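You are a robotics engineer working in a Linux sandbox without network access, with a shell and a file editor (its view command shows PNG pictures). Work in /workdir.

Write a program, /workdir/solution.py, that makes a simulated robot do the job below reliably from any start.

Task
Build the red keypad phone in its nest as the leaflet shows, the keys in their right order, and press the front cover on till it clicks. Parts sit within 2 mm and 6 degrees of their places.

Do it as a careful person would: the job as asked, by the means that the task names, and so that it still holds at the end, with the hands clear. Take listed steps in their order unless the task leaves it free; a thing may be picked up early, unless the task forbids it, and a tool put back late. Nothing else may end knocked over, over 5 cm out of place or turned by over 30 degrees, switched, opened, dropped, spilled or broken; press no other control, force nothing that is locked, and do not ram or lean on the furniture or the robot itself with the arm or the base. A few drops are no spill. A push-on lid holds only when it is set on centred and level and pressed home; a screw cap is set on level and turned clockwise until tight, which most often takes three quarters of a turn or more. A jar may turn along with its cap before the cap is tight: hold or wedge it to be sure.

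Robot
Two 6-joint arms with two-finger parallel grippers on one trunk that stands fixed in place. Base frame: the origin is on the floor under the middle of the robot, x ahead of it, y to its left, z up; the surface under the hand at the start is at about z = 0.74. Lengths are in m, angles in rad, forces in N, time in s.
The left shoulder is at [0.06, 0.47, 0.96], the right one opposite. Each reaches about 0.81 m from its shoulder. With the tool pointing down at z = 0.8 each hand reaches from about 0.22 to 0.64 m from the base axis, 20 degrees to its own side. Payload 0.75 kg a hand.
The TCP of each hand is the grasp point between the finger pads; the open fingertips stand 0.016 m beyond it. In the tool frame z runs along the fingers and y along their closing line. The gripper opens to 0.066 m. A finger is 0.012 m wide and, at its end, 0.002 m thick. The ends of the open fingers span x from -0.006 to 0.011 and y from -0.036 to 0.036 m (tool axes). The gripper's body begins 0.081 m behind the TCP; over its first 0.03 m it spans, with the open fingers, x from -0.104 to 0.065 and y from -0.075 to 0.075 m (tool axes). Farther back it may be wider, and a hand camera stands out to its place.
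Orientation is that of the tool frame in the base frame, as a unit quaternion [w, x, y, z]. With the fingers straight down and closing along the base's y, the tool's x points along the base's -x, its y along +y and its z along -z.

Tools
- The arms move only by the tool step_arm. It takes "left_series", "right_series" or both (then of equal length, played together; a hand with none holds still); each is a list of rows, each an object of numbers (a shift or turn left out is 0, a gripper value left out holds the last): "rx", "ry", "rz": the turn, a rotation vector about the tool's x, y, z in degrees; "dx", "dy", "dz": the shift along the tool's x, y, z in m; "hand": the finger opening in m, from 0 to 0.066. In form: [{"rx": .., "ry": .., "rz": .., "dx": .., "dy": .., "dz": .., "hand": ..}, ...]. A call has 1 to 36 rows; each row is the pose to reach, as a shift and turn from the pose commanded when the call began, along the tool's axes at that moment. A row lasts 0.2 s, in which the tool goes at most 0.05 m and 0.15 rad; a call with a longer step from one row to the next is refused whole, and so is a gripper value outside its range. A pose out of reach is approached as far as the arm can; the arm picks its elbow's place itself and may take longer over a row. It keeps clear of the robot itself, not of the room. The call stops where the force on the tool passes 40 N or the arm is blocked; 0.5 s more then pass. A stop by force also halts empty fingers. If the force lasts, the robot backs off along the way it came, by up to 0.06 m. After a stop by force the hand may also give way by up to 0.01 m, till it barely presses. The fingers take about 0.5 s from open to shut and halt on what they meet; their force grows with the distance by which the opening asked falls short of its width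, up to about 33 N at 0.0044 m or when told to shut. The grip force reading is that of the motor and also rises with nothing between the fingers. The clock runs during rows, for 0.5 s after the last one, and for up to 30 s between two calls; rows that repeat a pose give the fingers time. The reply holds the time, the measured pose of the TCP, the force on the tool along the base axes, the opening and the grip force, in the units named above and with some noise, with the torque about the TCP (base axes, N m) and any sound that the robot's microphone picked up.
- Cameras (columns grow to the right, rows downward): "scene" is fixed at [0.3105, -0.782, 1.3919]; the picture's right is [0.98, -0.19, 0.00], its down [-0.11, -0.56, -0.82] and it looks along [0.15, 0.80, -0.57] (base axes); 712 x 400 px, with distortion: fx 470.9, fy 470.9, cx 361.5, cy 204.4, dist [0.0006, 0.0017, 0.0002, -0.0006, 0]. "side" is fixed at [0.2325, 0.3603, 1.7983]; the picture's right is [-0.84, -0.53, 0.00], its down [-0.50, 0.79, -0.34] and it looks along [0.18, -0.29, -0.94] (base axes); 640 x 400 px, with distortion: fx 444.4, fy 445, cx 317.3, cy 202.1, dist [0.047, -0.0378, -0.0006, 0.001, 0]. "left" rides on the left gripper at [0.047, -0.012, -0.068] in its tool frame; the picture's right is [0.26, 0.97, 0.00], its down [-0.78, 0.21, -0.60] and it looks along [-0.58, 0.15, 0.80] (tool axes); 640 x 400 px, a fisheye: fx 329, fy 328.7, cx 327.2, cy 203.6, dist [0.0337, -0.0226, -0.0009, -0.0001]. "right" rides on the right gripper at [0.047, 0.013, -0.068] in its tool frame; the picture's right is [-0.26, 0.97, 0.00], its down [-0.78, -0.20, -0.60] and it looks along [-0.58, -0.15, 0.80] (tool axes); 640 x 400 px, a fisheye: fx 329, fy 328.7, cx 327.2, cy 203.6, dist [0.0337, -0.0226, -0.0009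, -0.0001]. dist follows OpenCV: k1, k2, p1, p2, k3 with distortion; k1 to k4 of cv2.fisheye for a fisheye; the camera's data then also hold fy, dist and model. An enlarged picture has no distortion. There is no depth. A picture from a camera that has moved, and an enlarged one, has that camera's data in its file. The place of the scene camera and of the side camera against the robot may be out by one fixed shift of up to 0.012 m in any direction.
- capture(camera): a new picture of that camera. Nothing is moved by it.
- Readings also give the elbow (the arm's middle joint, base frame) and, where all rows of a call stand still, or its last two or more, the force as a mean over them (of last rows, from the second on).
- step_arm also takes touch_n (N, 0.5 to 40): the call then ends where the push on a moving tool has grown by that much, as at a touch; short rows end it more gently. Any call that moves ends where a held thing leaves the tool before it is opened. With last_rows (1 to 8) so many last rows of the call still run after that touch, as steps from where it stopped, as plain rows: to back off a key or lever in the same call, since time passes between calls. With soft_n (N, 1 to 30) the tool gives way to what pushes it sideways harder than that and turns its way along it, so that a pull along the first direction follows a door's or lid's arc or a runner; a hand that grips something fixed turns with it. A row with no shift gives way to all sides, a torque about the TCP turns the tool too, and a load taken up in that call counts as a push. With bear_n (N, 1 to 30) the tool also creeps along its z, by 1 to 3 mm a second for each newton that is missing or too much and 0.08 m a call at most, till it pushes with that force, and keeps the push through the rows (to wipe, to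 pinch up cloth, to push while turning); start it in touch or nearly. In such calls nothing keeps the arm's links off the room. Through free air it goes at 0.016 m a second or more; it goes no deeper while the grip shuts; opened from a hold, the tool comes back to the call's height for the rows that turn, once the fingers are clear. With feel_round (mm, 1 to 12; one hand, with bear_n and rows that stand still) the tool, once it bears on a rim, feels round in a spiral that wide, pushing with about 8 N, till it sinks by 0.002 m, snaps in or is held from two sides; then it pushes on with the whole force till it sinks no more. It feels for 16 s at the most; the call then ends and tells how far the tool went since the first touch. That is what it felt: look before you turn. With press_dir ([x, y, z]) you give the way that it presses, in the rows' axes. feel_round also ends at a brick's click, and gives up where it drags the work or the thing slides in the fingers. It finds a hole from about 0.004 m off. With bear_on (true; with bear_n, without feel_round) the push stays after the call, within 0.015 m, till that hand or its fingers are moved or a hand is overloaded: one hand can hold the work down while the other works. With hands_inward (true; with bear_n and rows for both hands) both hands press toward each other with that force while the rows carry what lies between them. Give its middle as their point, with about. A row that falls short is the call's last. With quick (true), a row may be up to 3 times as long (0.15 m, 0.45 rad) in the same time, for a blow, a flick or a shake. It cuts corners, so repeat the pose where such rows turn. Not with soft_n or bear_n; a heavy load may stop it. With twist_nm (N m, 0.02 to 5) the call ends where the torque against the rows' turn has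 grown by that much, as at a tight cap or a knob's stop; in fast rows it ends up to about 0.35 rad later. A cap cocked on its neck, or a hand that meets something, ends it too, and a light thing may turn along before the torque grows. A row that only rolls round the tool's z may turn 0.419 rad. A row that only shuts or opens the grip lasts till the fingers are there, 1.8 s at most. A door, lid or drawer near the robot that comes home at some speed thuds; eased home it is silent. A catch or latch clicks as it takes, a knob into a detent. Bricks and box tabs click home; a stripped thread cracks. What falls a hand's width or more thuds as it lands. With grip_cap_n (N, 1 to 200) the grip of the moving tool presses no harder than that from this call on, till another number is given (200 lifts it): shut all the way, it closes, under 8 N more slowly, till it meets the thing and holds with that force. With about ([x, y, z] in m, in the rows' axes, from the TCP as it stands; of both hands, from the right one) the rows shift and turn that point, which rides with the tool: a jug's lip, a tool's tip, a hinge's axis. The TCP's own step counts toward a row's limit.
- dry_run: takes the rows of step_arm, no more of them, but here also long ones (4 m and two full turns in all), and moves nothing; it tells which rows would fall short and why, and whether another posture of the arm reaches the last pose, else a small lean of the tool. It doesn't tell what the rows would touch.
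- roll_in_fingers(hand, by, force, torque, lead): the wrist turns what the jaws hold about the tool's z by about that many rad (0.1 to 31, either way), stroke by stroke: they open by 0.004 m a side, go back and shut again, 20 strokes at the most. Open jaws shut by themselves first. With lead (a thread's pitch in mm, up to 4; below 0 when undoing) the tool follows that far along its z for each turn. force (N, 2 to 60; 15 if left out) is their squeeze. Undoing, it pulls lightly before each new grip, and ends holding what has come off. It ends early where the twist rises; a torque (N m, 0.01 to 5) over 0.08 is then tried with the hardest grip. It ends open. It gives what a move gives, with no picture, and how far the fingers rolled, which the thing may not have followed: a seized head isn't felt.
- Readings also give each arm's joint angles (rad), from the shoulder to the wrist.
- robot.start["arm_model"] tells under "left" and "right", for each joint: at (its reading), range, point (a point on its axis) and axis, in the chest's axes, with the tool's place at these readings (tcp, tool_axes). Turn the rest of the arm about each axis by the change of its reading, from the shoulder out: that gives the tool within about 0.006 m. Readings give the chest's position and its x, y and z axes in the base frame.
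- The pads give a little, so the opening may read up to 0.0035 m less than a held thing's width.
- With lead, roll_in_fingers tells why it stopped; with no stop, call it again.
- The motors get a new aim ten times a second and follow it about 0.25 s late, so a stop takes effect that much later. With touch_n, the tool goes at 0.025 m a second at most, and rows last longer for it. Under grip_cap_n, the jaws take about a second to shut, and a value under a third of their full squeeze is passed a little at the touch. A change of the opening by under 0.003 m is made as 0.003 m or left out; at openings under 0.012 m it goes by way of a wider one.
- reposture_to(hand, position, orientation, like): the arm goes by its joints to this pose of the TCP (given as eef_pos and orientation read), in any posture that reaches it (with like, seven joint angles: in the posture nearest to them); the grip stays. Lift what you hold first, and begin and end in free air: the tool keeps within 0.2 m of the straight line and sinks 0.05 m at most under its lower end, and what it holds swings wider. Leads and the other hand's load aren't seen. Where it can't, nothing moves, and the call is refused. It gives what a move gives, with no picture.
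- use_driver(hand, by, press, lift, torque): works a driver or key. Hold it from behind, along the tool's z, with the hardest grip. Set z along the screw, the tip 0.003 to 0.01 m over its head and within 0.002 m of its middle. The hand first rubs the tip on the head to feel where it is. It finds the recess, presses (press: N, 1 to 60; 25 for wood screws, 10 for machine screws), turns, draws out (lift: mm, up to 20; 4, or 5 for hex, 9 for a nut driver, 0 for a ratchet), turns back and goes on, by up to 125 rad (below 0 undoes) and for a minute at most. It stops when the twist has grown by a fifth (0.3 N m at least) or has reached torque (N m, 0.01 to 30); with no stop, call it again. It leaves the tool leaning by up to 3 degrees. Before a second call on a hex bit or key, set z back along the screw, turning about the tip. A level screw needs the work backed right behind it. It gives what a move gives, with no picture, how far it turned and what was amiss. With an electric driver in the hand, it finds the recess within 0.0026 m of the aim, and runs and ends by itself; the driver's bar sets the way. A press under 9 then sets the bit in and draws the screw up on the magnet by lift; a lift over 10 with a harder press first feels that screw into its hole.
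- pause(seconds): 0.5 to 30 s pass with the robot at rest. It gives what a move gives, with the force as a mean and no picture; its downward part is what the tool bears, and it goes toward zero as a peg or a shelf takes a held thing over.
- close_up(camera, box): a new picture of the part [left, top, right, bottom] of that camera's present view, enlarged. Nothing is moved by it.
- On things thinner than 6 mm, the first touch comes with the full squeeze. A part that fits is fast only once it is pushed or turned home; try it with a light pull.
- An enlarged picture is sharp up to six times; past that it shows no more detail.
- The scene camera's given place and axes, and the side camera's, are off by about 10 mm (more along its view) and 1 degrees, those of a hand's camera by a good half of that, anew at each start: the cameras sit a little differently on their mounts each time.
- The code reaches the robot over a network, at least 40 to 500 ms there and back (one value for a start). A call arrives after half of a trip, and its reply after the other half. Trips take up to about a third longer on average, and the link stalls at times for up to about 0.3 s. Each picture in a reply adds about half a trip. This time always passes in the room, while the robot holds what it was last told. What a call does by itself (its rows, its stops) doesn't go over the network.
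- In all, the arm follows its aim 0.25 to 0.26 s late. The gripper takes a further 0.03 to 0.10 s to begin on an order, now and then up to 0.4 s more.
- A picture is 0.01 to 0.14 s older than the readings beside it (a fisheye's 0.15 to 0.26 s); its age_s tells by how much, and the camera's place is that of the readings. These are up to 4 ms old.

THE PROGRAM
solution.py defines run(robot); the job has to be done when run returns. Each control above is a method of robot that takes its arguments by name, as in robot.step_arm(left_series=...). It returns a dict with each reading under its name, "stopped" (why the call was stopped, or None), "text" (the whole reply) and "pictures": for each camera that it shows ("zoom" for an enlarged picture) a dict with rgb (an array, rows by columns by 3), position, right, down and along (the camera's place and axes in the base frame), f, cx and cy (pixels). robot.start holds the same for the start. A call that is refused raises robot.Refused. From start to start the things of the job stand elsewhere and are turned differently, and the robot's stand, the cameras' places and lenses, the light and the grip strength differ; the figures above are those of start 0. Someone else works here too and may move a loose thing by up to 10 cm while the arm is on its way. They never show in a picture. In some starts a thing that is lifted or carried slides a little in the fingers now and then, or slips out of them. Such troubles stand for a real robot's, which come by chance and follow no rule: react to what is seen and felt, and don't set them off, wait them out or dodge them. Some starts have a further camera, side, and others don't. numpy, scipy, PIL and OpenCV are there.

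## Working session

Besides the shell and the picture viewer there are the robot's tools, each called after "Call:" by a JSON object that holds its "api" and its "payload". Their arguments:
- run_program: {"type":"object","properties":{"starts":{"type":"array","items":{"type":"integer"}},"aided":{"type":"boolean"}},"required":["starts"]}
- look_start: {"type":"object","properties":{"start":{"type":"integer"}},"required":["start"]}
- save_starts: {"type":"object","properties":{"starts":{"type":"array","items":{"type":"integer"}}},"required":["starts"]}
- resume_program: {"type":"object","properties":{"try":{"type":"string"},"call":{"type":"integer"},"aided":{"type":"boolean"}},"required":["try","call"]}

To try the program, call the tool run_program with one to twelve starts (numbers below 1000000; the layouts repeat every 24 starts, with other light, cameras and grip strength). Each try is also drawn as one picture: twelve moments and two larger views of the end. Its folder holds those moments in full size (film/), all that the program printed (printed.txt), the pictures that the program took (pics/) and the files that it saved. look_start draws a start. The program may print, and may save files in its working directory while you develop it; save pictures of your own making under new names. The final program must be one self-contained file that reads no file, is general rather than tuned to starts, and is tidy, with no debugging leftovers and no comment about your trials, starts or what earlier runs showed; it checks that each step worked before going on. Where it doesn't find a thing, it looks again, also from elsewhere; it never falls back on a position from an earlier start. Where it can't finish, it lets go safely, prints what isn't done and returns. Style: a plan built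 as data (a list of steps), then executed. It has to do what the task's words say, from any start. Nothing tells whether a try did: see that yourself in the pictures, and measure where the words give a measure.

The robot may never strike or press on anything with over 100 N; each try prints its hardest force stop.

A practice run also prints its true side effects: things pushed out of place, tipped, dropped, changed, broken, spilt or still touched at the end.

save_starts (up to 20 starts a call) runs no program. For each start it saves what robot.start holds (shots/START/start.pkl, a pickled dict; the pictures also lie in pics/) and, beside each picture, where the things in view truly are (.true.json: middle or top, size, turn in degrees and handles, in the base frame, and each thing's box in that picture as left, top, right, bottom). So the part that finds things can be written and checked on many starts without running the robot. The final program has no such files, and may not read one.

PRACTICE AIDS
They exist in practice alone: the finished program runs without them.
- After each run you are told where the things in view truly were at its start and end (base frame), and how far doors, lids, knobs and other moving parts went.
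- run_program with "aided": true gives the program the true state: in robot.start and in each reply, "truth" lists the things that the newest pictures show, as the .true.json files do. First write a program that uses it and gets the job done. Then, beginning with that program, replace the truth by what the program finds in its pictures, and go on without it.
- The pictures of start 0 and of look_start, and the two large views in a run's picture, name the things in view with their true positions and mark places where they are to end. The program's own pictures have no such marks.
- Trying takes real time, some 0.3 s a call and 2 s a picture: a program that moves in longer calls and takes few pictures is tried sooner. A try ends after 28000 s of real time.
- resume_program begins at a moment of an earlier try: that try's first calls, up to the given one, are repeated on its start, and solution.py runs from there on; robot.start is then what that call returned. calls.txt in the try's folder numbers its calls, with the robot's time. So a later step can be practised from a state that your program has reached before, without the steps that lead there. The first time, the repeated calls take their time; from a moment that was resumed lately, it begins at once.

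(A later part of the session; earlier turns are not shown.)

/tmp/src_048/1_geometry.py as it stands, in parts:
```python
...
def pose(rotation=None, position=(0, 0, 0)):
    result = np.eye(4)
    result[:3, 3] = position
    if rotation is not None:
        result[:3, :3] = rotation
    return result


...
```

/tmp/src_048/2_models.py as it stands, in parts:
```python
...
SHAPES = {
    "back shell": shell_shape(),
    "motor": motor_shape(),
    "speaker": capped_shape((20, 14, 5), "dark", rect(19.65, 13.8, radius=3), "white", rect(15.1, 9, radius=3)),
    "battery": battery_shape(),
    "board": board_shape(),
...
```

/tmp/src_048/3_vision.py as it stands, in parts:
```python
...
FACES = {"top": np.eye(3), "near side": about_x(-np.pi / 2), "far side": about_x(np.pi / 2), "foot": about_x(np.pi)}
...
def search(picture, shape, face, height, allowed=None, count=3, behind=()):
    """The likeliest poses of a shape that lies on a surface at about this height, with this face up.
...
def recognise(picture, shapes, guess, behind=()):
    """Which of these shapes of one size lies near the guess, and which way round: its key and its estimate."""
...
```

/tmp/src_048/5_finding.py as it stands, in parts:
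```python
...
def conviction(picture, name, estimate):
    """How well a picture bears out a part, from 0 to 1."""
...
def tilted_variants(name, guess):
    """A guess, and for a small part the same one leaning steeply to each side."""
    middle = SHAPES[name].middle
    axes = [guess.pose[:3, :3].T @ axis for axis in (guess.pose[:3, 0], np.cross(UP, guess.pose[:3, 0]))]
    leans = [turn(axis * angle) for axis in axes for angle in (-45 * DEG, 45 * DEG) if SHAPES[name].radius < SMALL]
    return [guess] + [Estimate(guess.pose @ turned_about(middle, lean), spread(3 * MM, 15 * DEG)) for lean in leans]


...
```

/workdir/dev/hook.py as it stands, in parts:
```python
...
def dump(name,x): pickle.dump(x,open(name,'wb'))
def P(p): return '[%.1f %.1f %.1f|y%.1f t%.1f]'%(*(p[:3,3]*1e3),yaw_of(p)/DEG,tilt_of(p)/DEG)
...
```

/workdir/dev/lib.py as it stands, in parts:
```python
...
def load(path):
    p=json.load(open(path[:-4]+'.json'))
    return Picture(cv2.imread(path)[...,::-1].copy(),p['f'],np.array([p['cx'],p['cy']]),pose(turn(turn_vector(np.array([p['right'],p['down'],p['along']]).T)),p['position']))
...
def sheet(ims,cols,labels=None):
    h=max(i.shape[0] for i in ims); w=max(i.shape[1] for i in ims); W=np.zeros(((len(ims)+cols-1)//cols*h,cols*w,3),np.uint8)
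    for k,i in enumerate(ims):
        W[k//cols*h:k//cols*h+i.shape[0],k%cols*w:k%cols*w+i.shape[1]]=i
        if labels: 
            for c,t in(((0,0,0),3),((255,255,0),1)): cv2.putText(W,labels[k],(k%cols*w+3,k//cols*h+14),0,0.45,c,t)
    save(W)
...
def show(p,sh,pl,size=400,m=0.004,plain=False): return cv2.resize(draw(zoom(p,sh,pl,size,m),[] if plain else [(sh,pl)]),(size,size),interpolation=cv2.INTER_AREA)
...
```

Call:
{"api": "run_program", "payload": {"starts": [425,426,427,428,429,430,431,432,433,434]}}

```text
start 425: the program ran to its end; ended at 1918 s after 1208 calls; force stops 1, the hardest at 40 N; side effects: none; picture: runs/049_start425/film.png
truly, at the start (base frame, m): red back shell middle [0.339, 0.23, 0.746], turned 161.0 degrees; white battery middle [0.623, 0.218, 0.743], turned -130.0 degrees; ringer speaker middle [0.49, 0.282, 0.753], turned -90.0 degrees; keypad board middle [0.58, 0.439, 0.743], turned -120.0 degrees; small display middle [0.641, -0.04, 0.753], turned -96.0 degrees; earpiece middle [0.49, 0.382, 0.753], turned -90.0 degrees; key frame middle [0.452, -0.057, 0.741], turned -74.0 degrees; call key row middle [0.53, -0.184, 0.743], turned -62.0 degrees; key row one to three middle [0.383, -0.118, 0.743], turned -52.0 degrees; key row four to six middle [0.615, -0.192, 0.743], turned -103.0 degrees; key row seven to nine middle [0.578, -0.089, 0.743], turned -87.0 degrees; star key row middle [0.625, -0.129, 0.754], turned -100.0 degrees; red front cover middle [0.622, -0.316, 0.744], turned -72.0 degrees
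truly, at the end (base frame, m): red back shell middle [0.537, 0.078, 0.756], turned -90.0 degrees; white battery middle [0.516, 0.078, 0.754], turned -90.0 degrees; ringer speaker middle [0.569, 0.088, 0.754], turned -90.0 degrees; keypad board middle [0.534, 0.078, 0.759], turned -90.0 degrees; small display middle [0.561, 0.078, 0.76], turned -89.0 degrees; key frame middle [0.508, 0.078, 0.76], turned -90.0 degrees; call key row middle [0.532, 0.079, 0.762], turned -89.0 degrees; key row one to three middle [0.521, 0.078, 0.762], turned -89.0 degrees; key row four to six middle [0.51, 0.078, 0.762], turned -89.0 degrees; key row seven to nine middle [0.5, 0.078, 0.762], turned -90.0 degrees; star key row middle [0.488, 0.078, 0.762], turned -89.0 degrees; red front cover middle [0.535, 0.078, 0.76], turned -89.0 degrees; stubby screwdriver middle [0.33, -0.758, 0.756], turned -86.0 degrees

start 426: the program ran to its end; ended at 1587 s after 1079 calls; force stops 0; side effects: none; picture: runs/049_start426/film.png
truly, at the start (base frame, m): red back shell middle [0.342, 0.252, 0.746], turned -139.0 degrees; white battery middle [0.471, 0.132, 0.743], turned -120.0 degrees; ringer speaker middle [0.49, 0.232, 0.753], turned -90.0 degrees; vibration motor middle [0.49, 0.282, 0.753], turned -90.0 degrees; keypad board middle [0.59, 0.312, 0.751], turned -110.0 degrees; small display middle [0.636, -0.095, 0.753], turned -107.0 degrees; earpiece middle [0.49, 0.332, 0.753], turned -90.0 degrees; key frame middle [0.513, -0.081, 0.752], turned -71.0 degrees; call key row middle [0.603, -0.158, 0.751], turned -84.0 degrees; key row one to three middle [0.375, -0.112, 0.743], turned -124.0 degrees; key row four to six middle [0.642, -0.163, 0.753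], turned -87.0 degrees; key row seven to nine middle [0.558, -0.22, 0.743], turned -93.0 degrees; star key row middle [0.428, -0.159, 0.743], turned -98.0 degrees; red front cover middle [0.682, -0.327, 0.744], turned 124.0 degrees
truly, at the end (base frame, m): red back shell middle [0.537, 0.027, 0.756], turned -90.0 degrees; white battery middle [0.517, 0.027, 0.754], turned -90.0 degrees; ringer speaker middle [0.569, 0.038, 0.754], turned -90.0 degrees; vibration motor middle [0.569, 0.013, 0.754], turned -90.0 degrees; keypad board middle [0.535, 0.027, 0.759], turned -90.0 degrees; small display middle [0.562, 0.027, 0.76], turned -90.0 degrees; earpiece middle [0.588, 0.028, 0.76], turned -90.0 degrees; key frame middle [0.508, 0.028, 0.76], turned -90.0 degrees; call key row middle [0.533, 0.027, 0.762], turned -90.0 degrees; key row one to three middle [0.522, 0.027, 0.762], turned -90.0 degrees; key row four to six middle [0.511, 0.028, 0.762], turned -91.0 degrees; key row seven to nine middle [0.5, 0.028, 0.762], turned -91.0 degrees; star key row middle [0.489, 0.027, 0.762], turned -90.0 degrees; red front cover middle [0.535, 0.027, 0.76], turned -88.0 degrees; jaw screw middle [0.42, -0.795, 0.755], turned -90.0 degrees

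start 427: the program ran to its end; ended at 1898 s after 984 calls; force stops 0; side effects: none; picture: runs/049_start427/film.png
truly, at the start (base frame, m): red back shell middle [0.384, -0.094, 0.746], turned -125.0 degrees; white battery middle [0.62, 0.161, 0.743], turned -81.0 degrees; ringer speaker middle [0.49, 0.232, 0.753], turned -90.0 degrees; vibration motor middle [0.49, 0.282, 0.753], turned -90.0 degrees; keypad board middle [0.661, 0.361, 0.75], turned -89.0 degrees; small display middle [0.615, -0.082, 0.75], turned -106.0 degrees; earpiece middle [0.49, 0.333, 0.753], turned -90.0 degrees; key frame middle [0.522, -0.085, 0.752], turned -108.0 degrees; call key row middle [0.59, -0.159, 0.752], turned -91.0 degrees; key row one to three middle [0.496, -0.192, 0.754], turned -90.0 degrees; key row four to six middle [0.626, -0.194, 0.752], turned -90.0 degrees; key row seven to nine middle [0.44, -0.209, 0.743], turned -73.0 degrees; star key row middle [0.546, -0.161, 0.752], turned -88.0 degrees; red front cover middle [0.578, -0.329, 0.744], turned 13.0 degrees
truly, at the end (base frame, m): red back shell middle [0.537, 0.028, 0.756], turned -90.0 degrees; white battery middle [0.517, 0.028, 0.754], turned -90.0 degrees; ringer speaker middle [0.569, 0.039, 0.754], turned -90.0 degrees; vibration motor middle [0.569, 0.014, 0.754], turned -92.0 degrees; keypad board middle [0.535, 0.028, 0.759], turned -90.0 degrees; small display middle [0.562, 0.028, 0.76], turned -90.0 degrees; earpiece middle [0.587, 0.028, 0.76], turned -90.0 degrees; key frame middle [0.508, 0.028, 0.76], turned -90.0 degrees; call key row middle [0.533, 0.028, 0.762], turned -89.0 degrees; key row one to three middle [0.522, 0.028, 0.762], turned -90.0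 degrees; key row four to six middle [0.511, 0.028, 0.762], turned -90.0 degrees; key row seven to nine middle [0.5, 0.028, 0.762], turned -90.0 degrees; star key row middle [0.489, 0.028, 0.762], turned -90.0 degrees; red front cover middle [0.535, 0.028, 0.76], turned -88.0 degrees; stubby screwdriver middle [0.33, -0.807, 0.756], turned -86.0 degrees; jaw screw middle [0.42, -0.795, 0.755], turned -90.0 degrees

start 428: the program ran to its end; ended at 1577 s after 944 calls; force stops 0; side effects: none; picture: runs/049_start428/film.png
truly, at the start (base frame, m): red back shell middle [0.396, 0.205, 0.746], turned -156.0 degrees; white battery middle [0.563, 0.184, 0.743], turned -93.0 degrees; ringer speaker middle [0.49, 0.232, 0.753], turned -90.0 degrees; vibration motor middle [0.49, 0.282, 0.753], turned -90.0 degrees; keypad board middle [0.68, 0.354, 0.748], turned -113.0 degrees; small display middle [0.632, -0.09, 0.753], turned -85.0 degrees; earpiece middle [0.49, 0.333, 0.753], turned -90.0 degrees; key frame middle [0.472, -0.082, 0.747], turned -96.0 degrees; call key row middle [0.594, -0.158, 0.751], turned -95.0 degrees; key row one to three middle [0.378, -0.058, 0.743], turned -107.0 degrees; key row four to six middle [0.64, -0.16, 0.752], turned -105.0 degrees; key row seven to nine middle [0.564, -0.197, 0.751], turned -91.0 degrees; star key row middle [0.398, -0.186, 0.743], turned -89.0 degrees; red front cover middle [0.626, -0.3, 0.744], turned 2.0 degrees; jaw screw middle [0.42, -0.795, 0.755], turned -90.0 degrees; stubby screwdriver middle [0.33, -0.807, 0.756], turned -86.0 degrees
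truly, at the end (base frame, m): red back shell middle [0.537, 0.028, 0.756], turned -90.0 degrees; white battery middle [0.517, 0.028, 0.754], turned -90.0 degrees; ringer speaker middle [0.568, 0.038, 0.754], turned -90.0 degrees; vibration motor middle [0.568, 0.013, 0.754], turned -80.0 degrees; keypad board middle [0.534, 0.028, 0.759], turned -90.0 degrees; small display middle [0.561, 0.027, 0.76], turned -90.0 degrees; earpiece middle [0.587, 0.027, 0.76], turned -90.0 degrees; key frame middle [0.507, 0.027, 0.76], turned -90.0 degrees; call key row middle [0.532, 0.027, 0.762], turned -90.0 degrees; key row one to three middle [0.521, 0.027, 0.762], turned -90.0 degrees; key row four to six middle [0.51, 0.028, 0.762], turned -90.0 degrees; key row seven to nine middle [0.499, 0.027, 0.762], turned -90.0 degrees; star key row middle [0.488, 0.028, 0.762], turned -89.0 degrees; red front cover middle [0.535, 0.028, 0.76], turned -90.0 degrees; stubby screwdriver middle [0.33, -0.807, 0.756], turned -86.0 degrees; jaw screw middle [0.42, -0.795, 0.755], turned -90.0 degrees

start 429: the program ran to its end; ended at 1521 s after 1052 calls; force stops 1, the hardest at 40 N; side effects: none; picture: runs/049_start429/film.png
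truly, at the start (base frame, m): red back shell middle [0.344, 0.062, 0.746], turned 108.0 degrees; white battery middle [0.464, 0.146, 0.743], turned -104.0 degrees; ringer speaker middle [0.49, 0.232, 0.753], turned -90.0 degrees; vibration motor middle [0.49, 0.282, 0.753], turned -90.0 degrees; keypad board middle [0.542, 0.388, 0.741], turned -96.0 degrees; small display middle [0.632, -0.08, 0.753], turned -117.0 degrees; earpiece middle [0.49, 0.332, 0.753], turned -90.0 degrees; key frame middle [0.526, -0.11, 0.749], turned -92.0 degrees; call key row middle [0.534, -0.235, 0.743], turned -65.0 degrees; key row one to three middle [0.427, -0.133, 0.743], turned -112.0 degrees; key row four to six middle [0.626, -0.234, 0.743], turned -105.0 degrees; key row seven to nine middle [0.64, -0.173, 0.754], turned -89.0 degrees; star key row middle [0.568, -0.175, 0.754], turned -99.0 degrees; red front cover middle [0.733, -0.259, 0.744], turned 17.0 degrees; stubby screwdriver middle [0.33, -0.808, 0.756], turned -86.0 degrees; blue holder jaw middle [0.525, -0.818, 0.748], turned 180.0 degrees
truly, at the end (base frame, m): red back shell middle [0.537, 0.028, 0.756], turned -90.0 degrees; white battery middle [0.517, 0.027, 0.754], turned -90.0 degrees; ringer speaker middle [0.569, 0.038, 0.754], turned -90.0 degrees; vibration motor middle [0.569, 0.013, 0.754], turned -89.0 degrees; keypad board middle [0.535, 0.028, 0.759], turned -90.0 degrees; small display middle [0.562, 0.028, 0.76], turned -90.0 degrees; earpiece middle [0.587, 0.028, 0.76], turned -89.0 degrees; key frame middle [0.508, 0.028, 0.76], turned -90.0 degrees; call key row middle [0.532, 0.028, 0.763], turned -90.0 degrees; key row one to three middle [0.522, 0.028, 0.762], turned -90.0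 degrees; key row four to six middle [0.511, 0.028, 0.763], turned -90.0 degrees; key row seven to nine middle [0.5, 0.028, 0.762], turned -90.0 degrees; star key row middle [0.489, 0.028, 0.762], turned -90.0 degrees; red front cover middle [0.535, 0.028, 0.76], turned -88.0 degrees; stubby screwdriver middle [0.33, -0.808, 0.756], turned -86.0 degrees

start 430: the program ran to its end; ended at 1940 s after 1042 calls; force stops 0; side effects: none; picture: runs/049_start430/film.png
truly, at the start (base frame, m): red back shell middle [0.392, 0.164, 0.746], turned 156.0 degrees; white battery middle [0.653, 0.245, 0.743], turned -91.0 degrees; ringer speaker middle [0.49, 0.232, 0.753], turned -90.0 degrees; vibration motor middle [0.49, 0.282, 0.753], turned -90.0 degrees; keypad board middle [0.579, 0.312, 0.75], turned -87.0 degrees; small display middle [0.607, -0.085, 0.748], turned -85.0 degrees; earpiece middle [0.49, 0.332, 0.753], turned -90.0 degrees; key frame middle [0.4, -0.031, 0.741], turned -69.0 degrees; call key row middle [0.614, -0.214, 0.743], turned -92.0 degrees; key row one to three middle [0.38, -0.133, 0.743], turned -82.0 degrees; key row four to six middle [0.657, -0.155, 0.751], turned -76.0 degrees; key row seven to nine middle [0.567, -0.158, 0.751], turned -82.0 degrees; star key row middle [0.44, -0.163, 0.743], turned -106.0 degrees; red front cover middle [0.549, -0.359, 0.744], turned 3.0 degrees
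truly, at the end (base frame, m): red back shell middle [0.537, 0.028, 0.756], turned -90.0 degrees; white battery middle [0.517, 0.027, 0.754], turned -90.0 degrees; ringer speaker middle [0.569, 0.038, 0.754], turned -90.0 degrees; vibration motor middle [0.569, 0.013, 0.754], turned -91.0 degrees; keypad board middle [0.535, 0.028, 0.759], turned -90.0 degrees; small display middle [0.562, 0.028, 0.76], turned -90.0 degrees; earpiece middle [0.588, 0.028, 0.76], turned -90.0 degrees; key frame middle [0.508, 0.028, 0.76], turned -90.0 degrees; call key row middle [0.533, 0.028, 0.762], turned -90.0 degrees; key row one to three middle [0.522, 0.028, 0.762], turned -90.0 degrees; key row four to six middle [0.511, 0.028, 0.762], turned -90.0 degrees; key row seven to nine middle [0.5, 0.027, 0.762], turned -91.0 degrees; star key row middle [0.489, 0.027, 0.762], turned -90.0 degrees; red front cover middle [0.535, 0.028, 0.76], turned -89.0 degrees; jaw screw middle [0.42, -0.795, 0.755], turned -90.0 degrees

start 431: the program ran to its end; ended at 1762 s after 958 calls; force stops 0; side effects: none; picture: runs/049_start431/film.png
truly, at the start (base frame, m): red back shell middle [0.387, 0.126, 0.746], turned -43.0 degrees; white battery middle [0.586, 0.141, 0.743], turned -72.0 degrees; ringer speaker middle [0.49, 0.232, 0.753], turned -90.0 degrees; vibration motor middle [0.49, 0.282, 0.753], turned -90.0 degrees; keypad board middle [0.564, 0.394, 0.741], turned -95.0 degrees; small display middle [0.629, -0.088, 0.753], turned -75.0 degrees; earpiece middle [0.495, 0.339, 0.751], turned -61.0 degrees; key frame middle [0.517, -0.094, 0.752], turned -77.0 degrees; call key row middle [0.612, -0.162, 0.753], turned -83.0 degrees; key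 row one to three middle [0.421, -0.165, 0.743], turned -106.0 degrees; key row four to six middle [0.691, -0.201, 0.743], turned -121.0 degrees; key row seven to nine middle [0.652, -0.194, 0.752], turned -86.0 degrees; star key row middle [0.473, -0.177, 0.754], turned -78.0 degrees; red front cover middle [0.52, -0.244, 0.744], turned -92.0 degrees
truly, at the end (base frame, m): red back shell middle [0.537, 0.027, 0.756], turned -90.0 degrees; white battery middle [0.517, 0.027, 0.754], turned -90.0 degrees; ringer speaker middle [0.569, 0.038, 0.754], turned -90.0 degrees; keypad board middle [0.535, 0.027, 0.759], turned -90.0 degrees; small display middle [0.629, -0.088, 0.753], turned -75.0 degrees; key frame middle [0.517, -0.094, 0.752], turned -77.0 degrees; call key row middle [0.612, -0.162, 0.753], turned -83.0 degrees; key row one to three middle [0.421, -0.165, 0.743], turned -106.0 degrees; key row four to six middle [0.691, -0.201, 0.743], turned -121.0 degrees; key row seven to nine middle [0.652, -0.194, 0.752], turned -86.0 degrees; star key row middle [0.473, -0.177, 0.754], turned -78.0 degrees; red front cover middle [0.52, -0.244, 0.744], turned -92.0 degrees; stubby screwdriver middle [0.33, -0.808, 0.756], turned -86.0 degrees
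Stopped: no hand can take the earpiece and put it down. Not done: seat the earpiece, seat the display, seat the key frame, seat the call row, seat the row 123, seat the row 456, seat the row 789, seat the row *0#, seat the front cover, press the front cover.

start 432: the program ran to its end; ended at 1562 s after 1012 calls; force stops 0; side effects: none; picture: runs/049_start432/film.png
truly, at the start (base frame, m): red back shell middle [0.371, 0.086, 0.746], turned 10.0 degrees; white battery middle [0.564, 0.243, 0.743], turned -117.0 degrees; ringer speaker middle [0.49, 0.282, 0.753], turned -90.0 degrees; vibration motor middle [0.49, 0.332, 0.753], turned -90.0 degrees; keypad board middle [0.591, 0.426, 0.748], turned -82.0 degrees; small display middle [0.632, -0.037, 0.753], turned -75.0 degrees; earpiece middle [0.49, 0.383, 0.753], turned -90.0 degrees; key frame middle [0.439, -0.035, 0.741], turned -70.0 degrees; call key row middle [0.611, -0.109, 0.752], turned -104.0 degrees; key row one to three middle [0.407, -0.105, 0.743], turned -115.0 degrees; key row four to six middle [0.652, -0.168, 0.743], turned -87.0 degrees; key row seven to nine middle [0.467, -0.126, 0.754], turned -92.0 degrees; star key row middle [0.493, -0.11, 0.752], turned -86.0 degrees; red front cover middle [0.631, -0.313, 0.744], turned -146.0 degrees
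truly, at the end (base frame, m): red back shell middle [0.537, 0.078, 0.756], turned -90.0 degrees; white battery middle [0.517, 0.078, 0.754], turned -90.0 degrees; ringer speaker middle [0.569, 0.088, 0.754], turned -90.0 degrees; vibration motor middle [0.568, 0.064, 0.754], turned -96.0 degrees; keypad board middle [0.534, 0.078, 0.759], turned -90.0 degrees; small display middle [0.561, 0.078, 0.76], turned -90.0 degrees; earpiece middle [0.587, 0.078, 0.76], turned -90.0 degrees; key frame middle [0.507, 0.078, 0.76], turned -90.0 degrees; call key row middle [0.532, 0.078, 0.762], turned -90.0 degrees; key row one to three middle [0.521, 0.078, 0.762], turned -90.0 degrees; key row four to six middle [0.51, 0.078, 0.762], turned -90.0 degrees; key row seven to nine middle [0.499, 0.078, 0.762], turned -90.0 degrees; star key row middle [0.488, 0.078, 0.762], turned -90.0 degrees; red front cover middle [0.535, 0.078, 0.76], turned -90.0 degrees; stubby screwdriver middle [0.33, -0.757, 0.756], turned -86.0 degrees; jaw screw middle [0.42, -0.745, 0.755], turned -90.0 degrees

start 433: the program ran to its end; ended at 1502 s after 938 calls; force stops 0; side effects: none; picture: runs/049_start433/film.png
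truly, at the start (base frame, m): red back shell middle [0.552, 0.138, 0.746], turned -89.0 degrees; white battery middle [0.663, 0.219, 0.743], turned -66.0 degrees; ringer speaker middle [0.49, 0.232, 0.753], turned -90.0 degrees; vibration motor middle [0.49, 0.282, 0.753], turned -90.0 degrees; keypad board middle [0.601, 0.344, 0.752], turned -84.0 degrees; small display middle [0.662, -0.083, 0.749], turned -66.0 degrees; earpiece middle [0.49, 0.332, 0.753], turned -90.0 degrees; key frame middle [0.522, -0.08, 0.752], turned -102.0 degrees; call key row middle [0.59, -0.11, 0.743], turned -110.0 degrees; key row one to three middle [0.397, -0.059, 0.743], turned -123.0 degrees; key row four to six middle [0.61, -0.217, 0.743], turned -67.0 degrees; key row seven to nine middle [0.443, -0.147, 0.743], turned -126.0 degrees; star key row middle [0.565, -0.197, 0.751], turned -79.0 degrees; red front cover middle [0.651, -0.357, 0.744], turned -111.0 degrees; jaw screw middle [0.42, -0.795, 0.755], turned -90.0 degrees; stubby screwdriver middle [0.33, -0.808, 0.756], turned -86.0 degrees
truly, at the end (base frame, m): red back shell middle [0.537, 0.028, 0.756], turned -90.0 degrees; white battery middle [0.517, 0.028, 0.754], turned -90.0 degrees; ringer speaker middle [0.569, 0.038, 0.754], turned -90.0 degrees; vibration motor middle [0.569, 0.013, 0.754], turned -90.0 degrees; keypad board middle [0.534, 0.028, 0.759], turned -90.0 degrees; small display middle [0.562, 0.028, 0.76], turned -90.0 degrees; earpiece middle [0.587, 0.028, 0.76], turned -88.0 degrees; key frame middle [0.507, 0.028, 0.76], turned -90.0 degrees; call key row middle [0.532, 0.028, 0.762], turned -90.0 degrees; key row one to three middle [0.521, 0.028, 0.762], turned -90.0 degrees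; key row four to six middle [0.51, 0.028, 0.762], turned -90.0 degrees; key row seven to nine middle [0.499, 0.028, 0.762], turned -90.0 degrees; star key row middle [0.488, 0.028, 0.762], turned -90.0 degrees; red front cover middle [0.535, 0.028, 0.76], turned -88.0 degrees; stubby screwdriver middle [0.33, -0.808, 0.756], turned -86.0 degrees; jaw screw middle [0.42, -0.795, 0.755], turned -90.0 degrees

start 434: the program ran to its end; ended at 1663 s after 1127 calls; force stops 0; side effects: none; picture: runs/049_start434/film.png
truly, at the start (base frame, m): red back shell middle [0.353, 0.219, 0.746], turned -13.0 degrees; white battery middle [0.547, 0.154, 0.743], turned -126.0 degrees; ringer speaker middle [0.49, 0.232, 0.753], turned -90.0 degrees; vibration motor middle [0.49, 0.282, 0.753], turned -90.0 degrees; keypad board middle [0.697, 0.32, 0.747], turned -83.0 degrees; small display middle [0.627, -0.07, 0.751], turned -91.0 degrees; earpiece middle [0.491, 0.337, 0.753], turned -88.0 degrees; key frame middle [0.537, -0.108, 0.75], turned -92.0 degrees; call key row middle [0.701, -0.149, 0.743], turned -89.0 degrees; key row one to three middle [0.393, -0.069, 0.743], turned -121.0 degrees; key row four to six middle [0.557, -0.252, 0.743], turned -108.0 degrees; key row seven to nine middle [0.672, -0.1, 0.743], turned -81.0 degrees; star key row middle [0.416, -0.169, 0.743], turned -80.0 degrees; red front cover middle [0.632, -0.3, 0.744], turned 166.0 degrees; jaw screw middle [0.42, -0.795, 0.755], turned -90.0 degrees; stubby screwdriver middle [0.33, -0.807, 0.756], turned -86.0 degrees
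truly, at the end (base frame, m): red back shell middle [0.537, 0.028, 0.756], turned -90.0 degrees; white battery middle [0.516, 0.028, 0.754], turned -90.0 degrees; ringer speaker middle [0.568, 0.038, 0.754], turned -90.0 degrees; vibration motor middle [0.569, 0.013, 0.754], turned -92.0 degrees; keypad board middle [0.534, 0.028, 0.759], turned -90.0 degrees; small display middle [0.561, 0.027, 0.76], turned -90.0 degrees; earpiece middle [0.587, 0.027, 0.76], turned -90.0 degrees; key frame middle [0.508, 0.028, 0.76], turned -90.0 degrees; call key row middle [0.533, 0.027, 0.762], turned -91.0 degrees; key row one to three middle [0.522, 0.027, 0.762], turned -91.0 degrees; key row four to six middle [0.511, 0.028, 0.762], turned -91.0 degrees; key row seven to nine middle [0.5, 0.028, 0.762], turned -91.0 degrees; star key row middle [0.489, 0.028, 0.762], turned -90.0 degrees; red front cover middle [0.535, 0.028, 0.76], turned -90.0 degrees; stubby screwdriver middle [0.33, -0.807, 0.756], turned -86.0 degrees; jaw screw middle [0.42, -0.795, 0.755], turned -90.0 degrees
```

```bash
cd /workdir/runs; ls 049_start425 | head; ls 049_start425/pics | wc -l; head -c 600 049_start425/calls.txt; echo; for s in 425 426 427 428 429 430 431 432 433 434; do echo "== $s $(cat 049_start$s/printed.txt | cut -c1-60)"; grep -i -E "snap|click|thud|pop|left the tool|limit|reach|blocked" 049_start$s/calls.txt | cut -c1-200 | head; done
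```

```text
calls.txt
film
film.png
pics
printed.txt
solution.py
400
1 2.2 s step_arm
2 3.1 s reposture_to
3 8.6 s step_arm
4 9.5 s reposture_to
5 10.8 s step_arm
6 11.9 s pause
7 12.2 s close_up
8 14.2 s step_arm
9 15.3 s pause
10 15.5 s close_up
11 16.8 s pause
12 17.0 s close_up
13 19.3 s step_arm
14 20.5 s pause
15 20.6 s close_up
16 23.9 s step_arm
17 25.1 s pause
18 25.3 s close_up
19 32.3 s step_arm
20 33.2 s step_arm
21 34.4 s pause
22 34.5 s close_up
23 40.0 s step_arm
24 41.1 s pause
25 41.3 s close_up
26 48.1 s step_arm
27 49.3 s pause
28 49.5 s close_up
29 56.6 s step_arm
30 58.1 s step_arm
31 59.3 s pause
32 59.5 s close_up
33 62.2 s step_arm
34 63
== 425 
== 426 
== 427 
== 428 
== 429 
== 430 
== 431 Stopped: no hand can take the earpiece and put it down. Not 
== 432 
== 433 
== 434 
```

```bash
cd /workdir/dev; cat lib.py mp.py; ls ../runs/049_start431/pics | head -5; ls ../runs/049_start431/pics | wc -l
```

```text
import glob,sys,json,pickle,time,os
for f in sorted(glob.glob('/workdir/src/*.py')): exec(compile(open(f).read(),f,'exec'))
np.set_printoptions(linewidth=200,suppress=True,precision=2)
def load(path):
    p=json.load(open(path[:-4]+'.json'))
    return Picture(cv2.imread(path)[...,::-1].copy(),p['f'],np.array([p['cx'],p['cy']]),pose(turn(turn_vector(np.array([p['right'],p['down'],p['along']]).T)),p['position']))
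def draw(pic,scene,size=None):
    ids,lut,_=render(pic,scene); im=cv2.resize(np.uint8(pic.rgb),None,fx=2,fy=2,interpolation=cv2.INTER_CUBIC)
    e=(ids!=np.roll(ids,1,0))|(ids!=np.roll(ids,1,1))
    if size and size<600: e=e|np.roll(e,1,0)|np.roll(e,1,1)
    im[e]=(255,0,255)
    return im if size is None else cv2.resize(im,(size,size*im.shape[0]//im.shape[1]),interpolation=cv2.INTER_AREA)
def save(im,path='/workdir/dev/v.png'): cv2.imwrite(path,np.ascontiguousarray(np.uint8(im)[...,::-1]))
def sheet(ims,cols,labels=None):
    h=max(i.shape[0] for i in ims); w=max(i.shape[1] for i in ims); W=np.zeros(((len(ims)+cols-1)//cols*h,cols*w,3),np.uint8)
    for k,i in enumerate(ims):
        W[k//cols*h:k//cols*h+i.shape[0],k%cols*w:k%cols*w+i.shape[1]]=i
        if labels: 
            for c,t in(((0,0,0),3),((255,255,0),1)): cv2.putText(W,labels[k],(k%cols*w+3,k//cols*h+14),0,0.45,c,t)
    save(W)
TRUE={'red back shell':'back shell','white battery':'battery','ringer speaker':'speaker','vibration motor':'motor','motor':'motor','earpiece':'earpiece','keypad board':'board','key frame':'key frame','small display':'display','red front cover':'front cover','call key row':'call row','key row one to three':'row 123','key row four to six':'row 456','key row seven to nine':'row 789','star key row':'row *0#'}
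class Same:
    posed=staticmethod(lambda p:p)
def pics(run):
    d='/workdir/runs/'+run; M=pickle.load(open(d+'/meta.pkl','rb')); F=sorted(glob.glob(d+'/pics/*_zoom.png'),key=lambda f:int(os.path.basename(f).split('_')[0]))
    def get(i):
        m=M[i]; p=Picture(cv2.imread(F[i])[...,::-1].copy(),m['focal'],m['centre'],m['camera'],[(fingers_shape(m['opening'],0,65,0.5),m['tool'])]); p.meta=m; p.number=i; p.arm=Same; return p
    return get,M
class FakeRobot:
    def __init__(s): s.start=pickle.load(open('/workdir/shots/0/start.pkl','rb'))
def state(path):
    src=open('/workdir/dev/hook.py').read(); g=dict(globals()); g['G']={}
    exec(src[src.index('def load_state'):src.index('def carry_out')],g); return g['load_state'](FakeRobot(),'/workdir/runs/'+path)
def P(p): return '[%.1f %.1f %.1f|y%.1f t%.1f]'%(*(p[:3,3]*1e3),yaw_of(p)/DEG,tilt_of(p)/DEG)
def zoom(p,sh,pl,size=400,m=0.002):
    c=p.pixels(carry(pl,sh.middle)); r=int(p.scale_at(pl[:3,3])*(sh.radius*1.0+m)); z=size/2/r
    return Picture(cv2.warpAffine(p.rgb,np.array([[z,0,size/2-z*c[0]],[0,z,size/2-z*c[1]]]),(size,size),flags=cv2.INTER_CUBIC),p.focal*z,(p.centre-c)*z+size/2,p.camera,())
def show(p,sh,pl,size=400,m=0.004,plain=False): return cv2.resize(draw(zoom(p,sh,pl,size,m),[] if plain else [(sh,pl)]),(size,size),interpolation=cv2.INTER_AREA)
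def survey_pics(run,w):
    get,M=pics(run); last=int([l for l in open('/workdir/runs/%s/log.txt'%run) if 'survey pic' in l][0].split('pic')[1].split()[0])
    first=max(i for i,m in enumerate(M) if m['by']=='calibrate')+8
    return [get(i) for i in range(first,last+1)]
# mp.py cols size run:pic ... (pic negative = plain; suffix z = zoom on estimate)
from lib import *
cols,size=int(sys.argv[1]),int(sys.argv[2]); ims=[];lab=[]
for a in sys.argv[3:]:
    run,ks=a.split(':'); get,M=pics(run); S=pickle.load(open('/workdir/runs/%s/seen.pkl'%run,'rb'))
    for k in ks.split(','):
        i=abs(int(k.rstrip('z'))); p=get(i); sc=[(SHAPES.get(n,NEST),q) for j,n,q in S if j==i or (j==i+1 and M[i]['by']=='look' and M[i+1]['by']=='look')][-1:]
        sc=sc or ([(SHAPES.get(n,NEST),q) for j,n,q in S if j<i][-1:] if k[-1]=='z' else [])
        if k[-1]=='z':
            c=p.pixels(carry(sc[0][1],sc[0][0].middle)); r=int(p.scale_at(sc[0][1][:3,3])*(sc[0][0].radius*1.1+0.006)); z=size/2/r
            p=Picture(cv2.warpAffine(p.rgb,np.array([[z,0,size/2-z*c[0]],[0,z,size/2-z*c[1]]]),(size,size),flags=cv2.INTER_CUBIC),p.focal*z,(p.centre-c)*z+size/2,p.camera,p.hiding)
        if k[0]=='-': sc=[]
        if not sc: p.hiding=()
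        ims.append(draw(p,sc,size)); lab.append('%s %d %s'%(run.split('start')[1],i,M[i]['by']))
sheet(ims,cols,lab)
000_left.json
000_left.png
000_right.json
000_right.png
000_scene.json
544
```

```bash
cd /workdir/dev; export OMP_NUM_THREADS=1 OPENBLAS_NUM_THREADS=1; cat > raw.py <<'E'
# raw.py run cols size k,k,k  (plain pictures by zoom number; a-b ranges)
from lib import *
run,cols,size=sys.argv[1],int(sys.argv[2]),int(sys.argv[3])
F=sorted(glob.glob('/workdir/runs/%s/pics/*_zoom.png'%run),key=lambda f:int(os.path.basename(f).split('_')[0]))
ks=[]
for k in sys.argv[4].split(','):
    if ':' in k: ks+=list(range(*map(int,k.split(':'))))
    else: ks.append(int(k))
print(len(F))
sheet([cv2.resize(cv2.imread(F[k])[...,::-1],(size,size),interpolation=cv2.INTER_AREA) for k in ks],cols,['%d %s'%(k,os.path.basename(F[k])[:-9]) for k in ks])
E
python raw.py 049_start425 8 200 44:92
```

```text
196
```

View /workdir/dev/v.png

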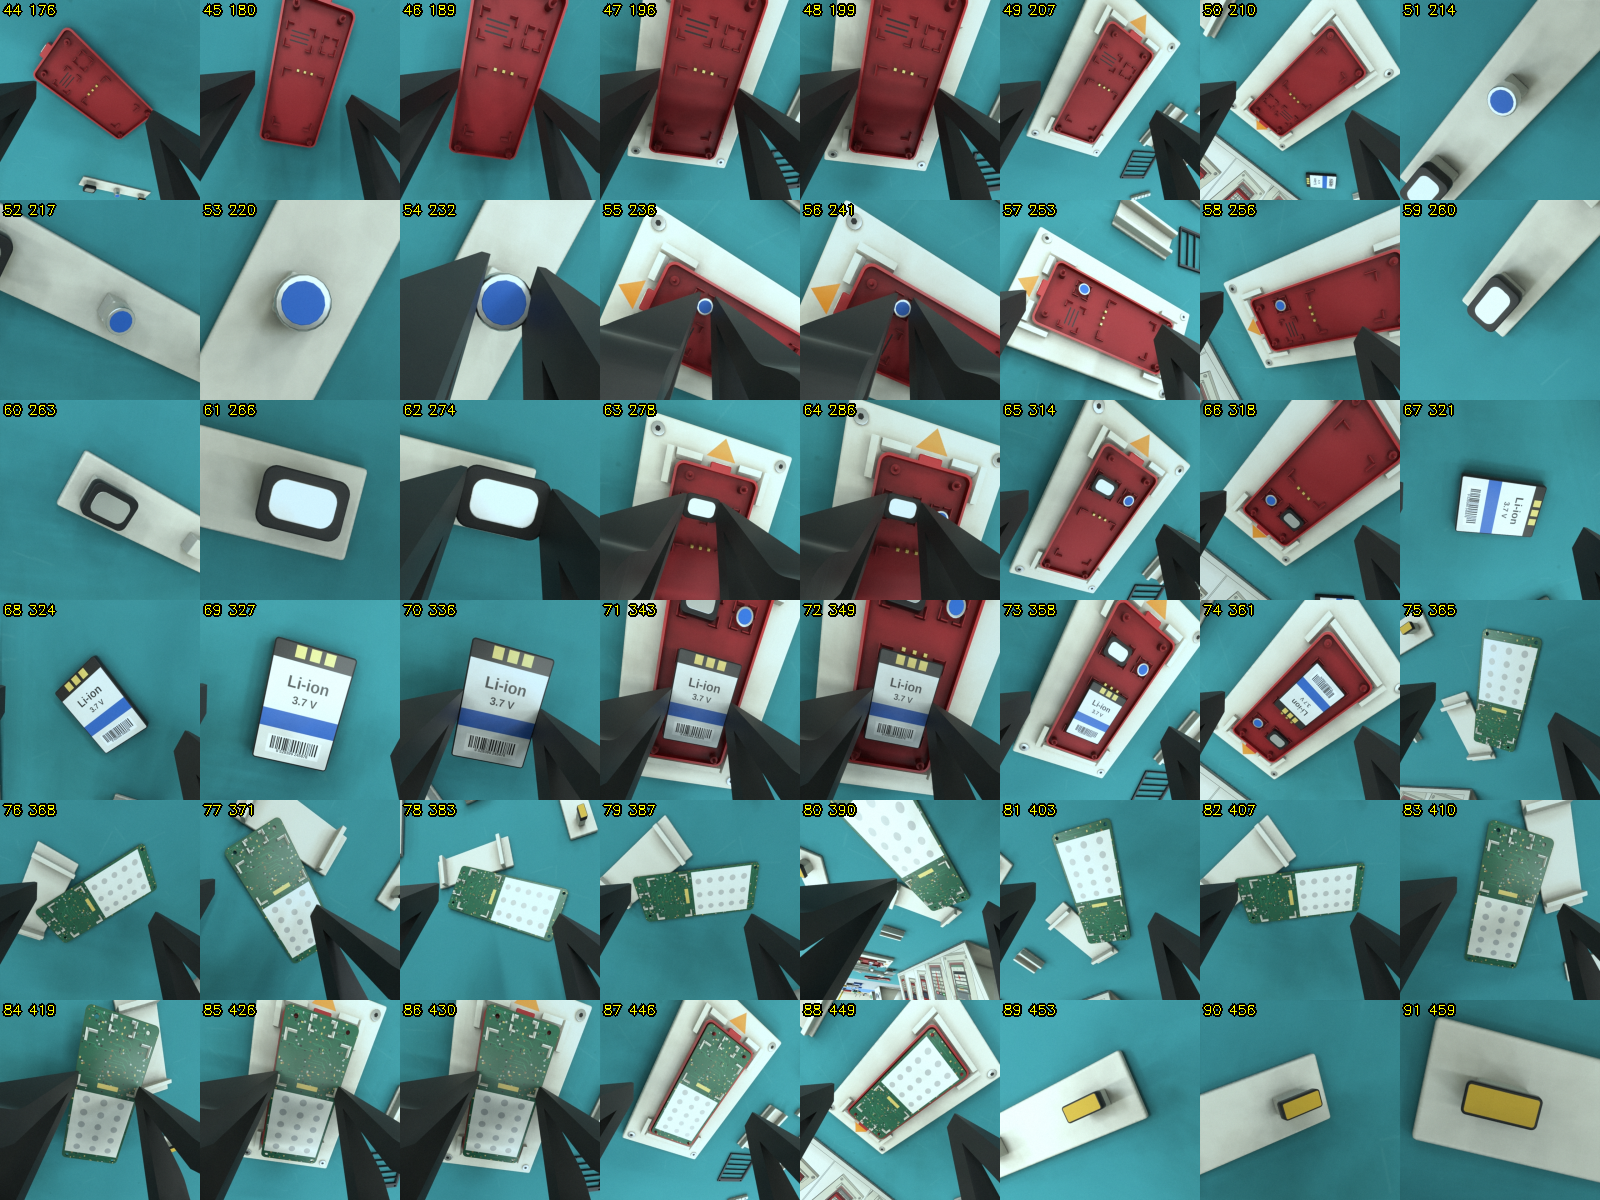

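```bash
cd /workdir/dev; export OMP_NUM_THREADS=1 OPENBLAS_NUM_THREADS=1; python raw.py 049_start425 8 200 172:196; cp v.png v1.png; python raw.py 049_start431 8 200 76:116
```

```text
196
268
```

View /workdir/dev/v1.png

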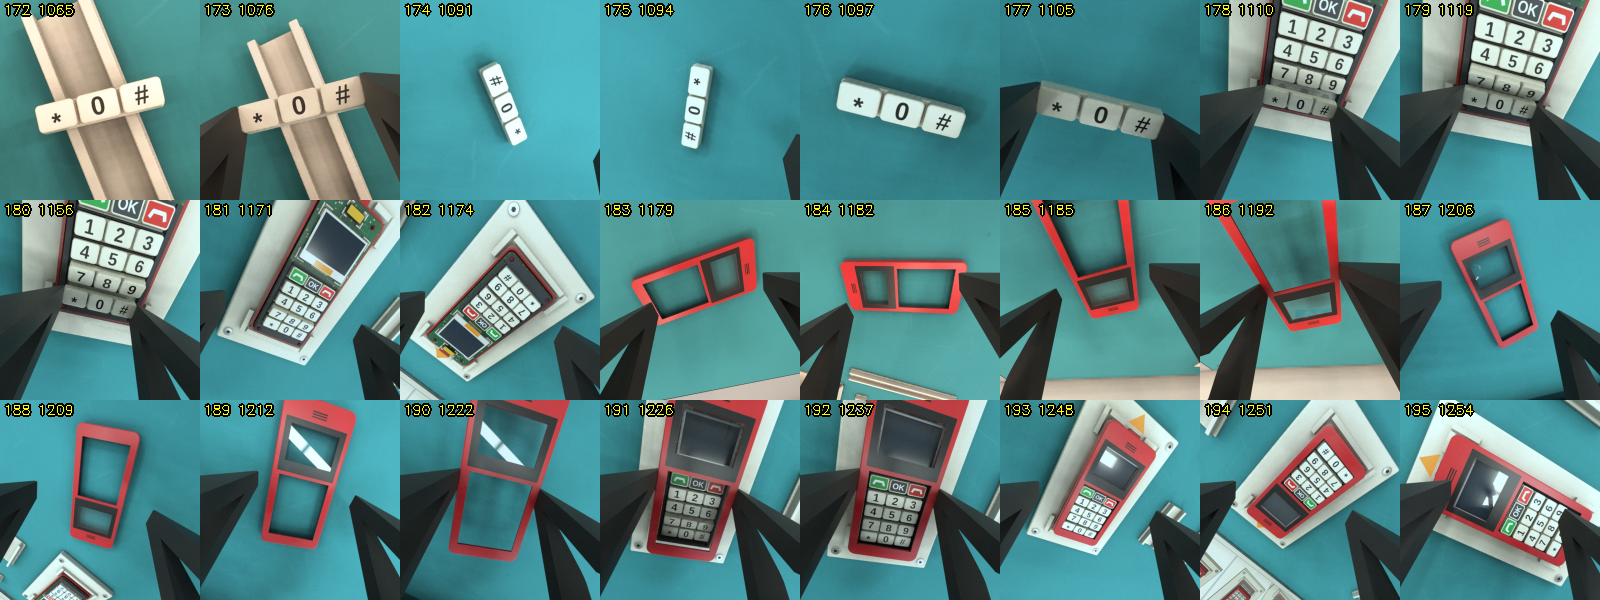

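View /workdir/dev/v.png

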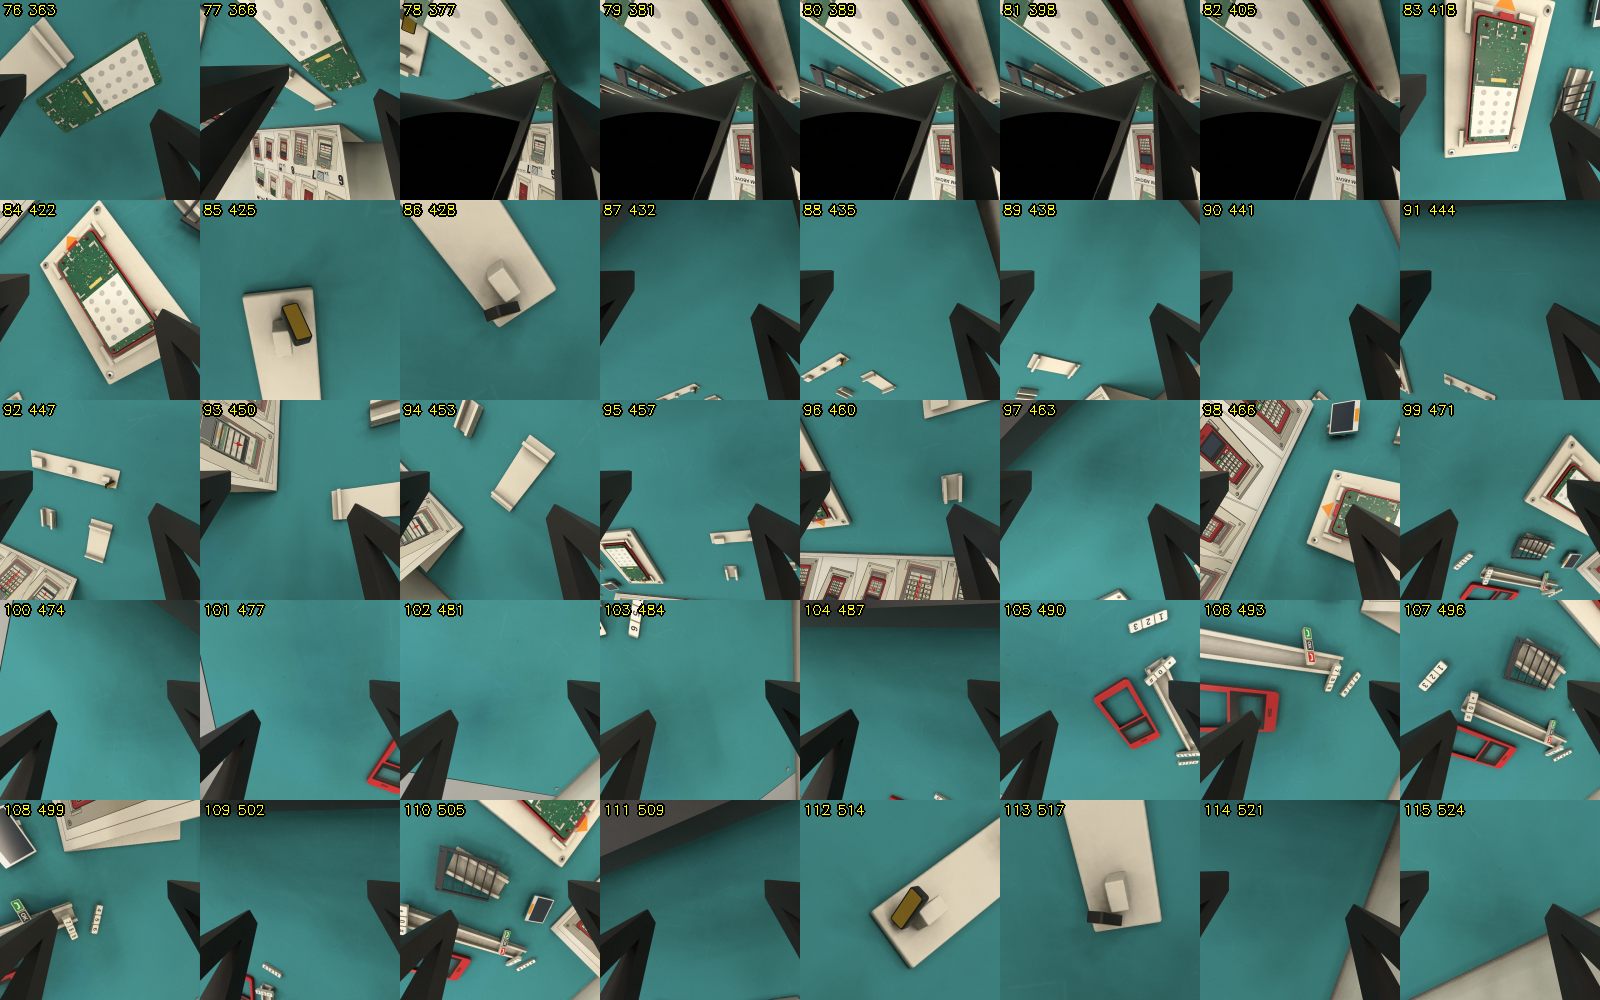

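```bash
cd /workdir/dev; export OMP_NUM_THREADS=1 OPENBLAS_NUM_THREADS=1; cat > q7.py <<'E'
from lib import *
run='049_start431'
F=sorted(glob.glob('/workdir/runs/%s/pics/*_zoom.png'%run),key=lambda f:int(os.path.basename(f).split('_')[0]))
ims=[]
for a,b in((85,86),(112,113)):
    ps=[load(F[a]),load(F[b])]
    for p in ps:
        best=None
        for face in FACES:
            for g in search(p,SHAPES['earpiece'],face,0.748,lambda pts:np.hypot(*(pts-np.array([0.495,0.339,0.75])).T[:2])<0.04,2):
                for v in tilted_variants('earpiece',g):
                    n,s=recognise(p,{'earpiece':SHAPES['earpiece']},v)
                    c=conviction(p,'earpiece',s)
                    if best is None or c>best[0]: best=c,s
        print(best[0],P(best[1].pose),best[1].pose[2,:3]); ims.append(show(p,SHAPES['earpiece'],best[1].pose,400,0.012))
        pickle.dump(best[1].pose,open('/tmp/ear_%d.pkl'%len(ims),'wb'))
sheet(ims,4)
E
python q7.py; grep -n "FACES =" -A3 ../src/*.py; cat x13.py | head -40; sed -n '/def carry_out/,$p' hook.py
```

```text
0.6623010806438611 [496.3 345.1 755.6|y-67.0 t57.1] [ 0.74 -0.39  0.54]
0.8044114808326168 [493.8 333.6 751.1|y129.8 t65.6] [-0.72  0.56  0.41]
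0.8384548694616452 [489.4 337.2 758.1|y-63.3 t60.4] [ 0.78 -0.39  0.49]
0.8292363992894527 [495.2 331.9 749.8|y130.8 t65.8] [-0.71  0.57  0.41]
../src/3_vision.py:281:FACES = {"top": np.eye(3), "near side": about_x(-np.pi / 2), "far side": about_x(np.pi / 2), "foot": about_x(np.pi)}
../src/3_vision.py-282-CHANCE = np.random.default_rng(1)
../src/3_vision.py-283-
../src/3_vision.py-284-
def reach(name,seen): return np.linalg.norm(from_shoulder(middle_of(name,seen)))
wrap(Raking,'put_in_seat',None,lambda h,pl,t:log(' > RAKE',h.far_name,P(h.far_seen.pose),'pull',pl.pull_from(t)*1e3,truth(h.far_name)))
_slide=Arm.slide
def slide(a,goal,*x):
    _slide(a,goal,*x)
    if sys._getframe(1).f_code.co_qualname.startswith('Raking'):
        log('  slid miss',a.miss(goal,TIP)*np.repeat([1e3,1/DEG],3),'F',a.reply[a.side+'_force']); a.photo(carry(a.tool,a.load).mean(0),0.09); log('  pic',G['pic'],truth(G['far']),truth(RAKE))
Arm.slide=slide
def work(place):
    global EASY_REACH
    names=[n for n,l in place.loose.items() if l and n!=RAKE and SHAPES[n].radius<0.045 and (n=='display' or l[0].pose[2,3]<place.table.height+0.006 and tilt_of(l[0].pose)<10*DEG)]
    name=max(names,key=lambda n:reach(n,place.loose[n][0])+0.006*(n=='row 789')-0.1*(n=='display' and reach(n,place.loose[n][0])<0.71)); G['far']=name
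    seen=place.locate(name); r0=reach(name,seen); log('FAR',name,'%.3f'%r0)
    if r0<0.74: EASY_REACH=r0-0.012; place.blamed[name].append((np.eye(4),20))
    for k in range(5):
        n=len(place.blamed[name]); Handling(place,SEATS[name]).move(seen,False)
        seen=place.locate(name); log('NOW',name,'%.3f'%reach(name,seen),truth(name))
        if len(place.blamed[name])>n or (r0<0.74 and reach(name,seen)<EASY_REACH): break
    place.locate(RAKE)
def carry_out(place,step):
    k=PLAN.index(step)
    if k>=G.get('last',99): raise Trouble('last')
    if k!=G.get('k'):
        if not os.path.exists('state_%d.pkl'%k): save_state(place,k)
        log('=====',k,step.part,'(resume at call %d)'%G['calls']); G['k']=k
    _carry_out(place,step)
_run=run
def run(robot):
    try: _run(Proxy(robot))
    except Exception: log(traceback.format_exc()); print(traceback.format_exc()[-600:])
    log('END cpu %.0f'%time.process_time())
CALLF=open('calls.log','w')
_play=Arm.play
def play(self,aims,opening=None,**k):
    try: _play(self,aims,opening,**k)
    finally:
        r=self.reply; print('%4d %6.1f %s %-8s n%d'%(G['calls'],G['t'],self.side[0],sys._getframe(1).f_code.co_name,len(aims)),'aim',np.round(aims[-1]/DEG,2).tolist(),'r-a',np.round((self.read_joints-aims[-1])/DEG,2).tolist(),'tip',np.round(carry(self.tool,TIP)*1e3,1).tolist(),'F',r[self.side+'_force'],file=CALLF,flush=True)
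        if G.get('text'): print(r['text'],file=CALLF)
Arm.play=play
def resume(path,last=99):
    def run(robot):
        robot=Proxy(robot)
        try:
            w=load_state(robot,'/workdir/runs/'+path)
            G['last']=last; work(w)
        except Trouble as e: log('STOP',e)
        except Exception: log(traceback.format_exc()); print(traceback.format_exc()[-300:])
        log('END cpu %.0f'%time.process_time())
    return run
```

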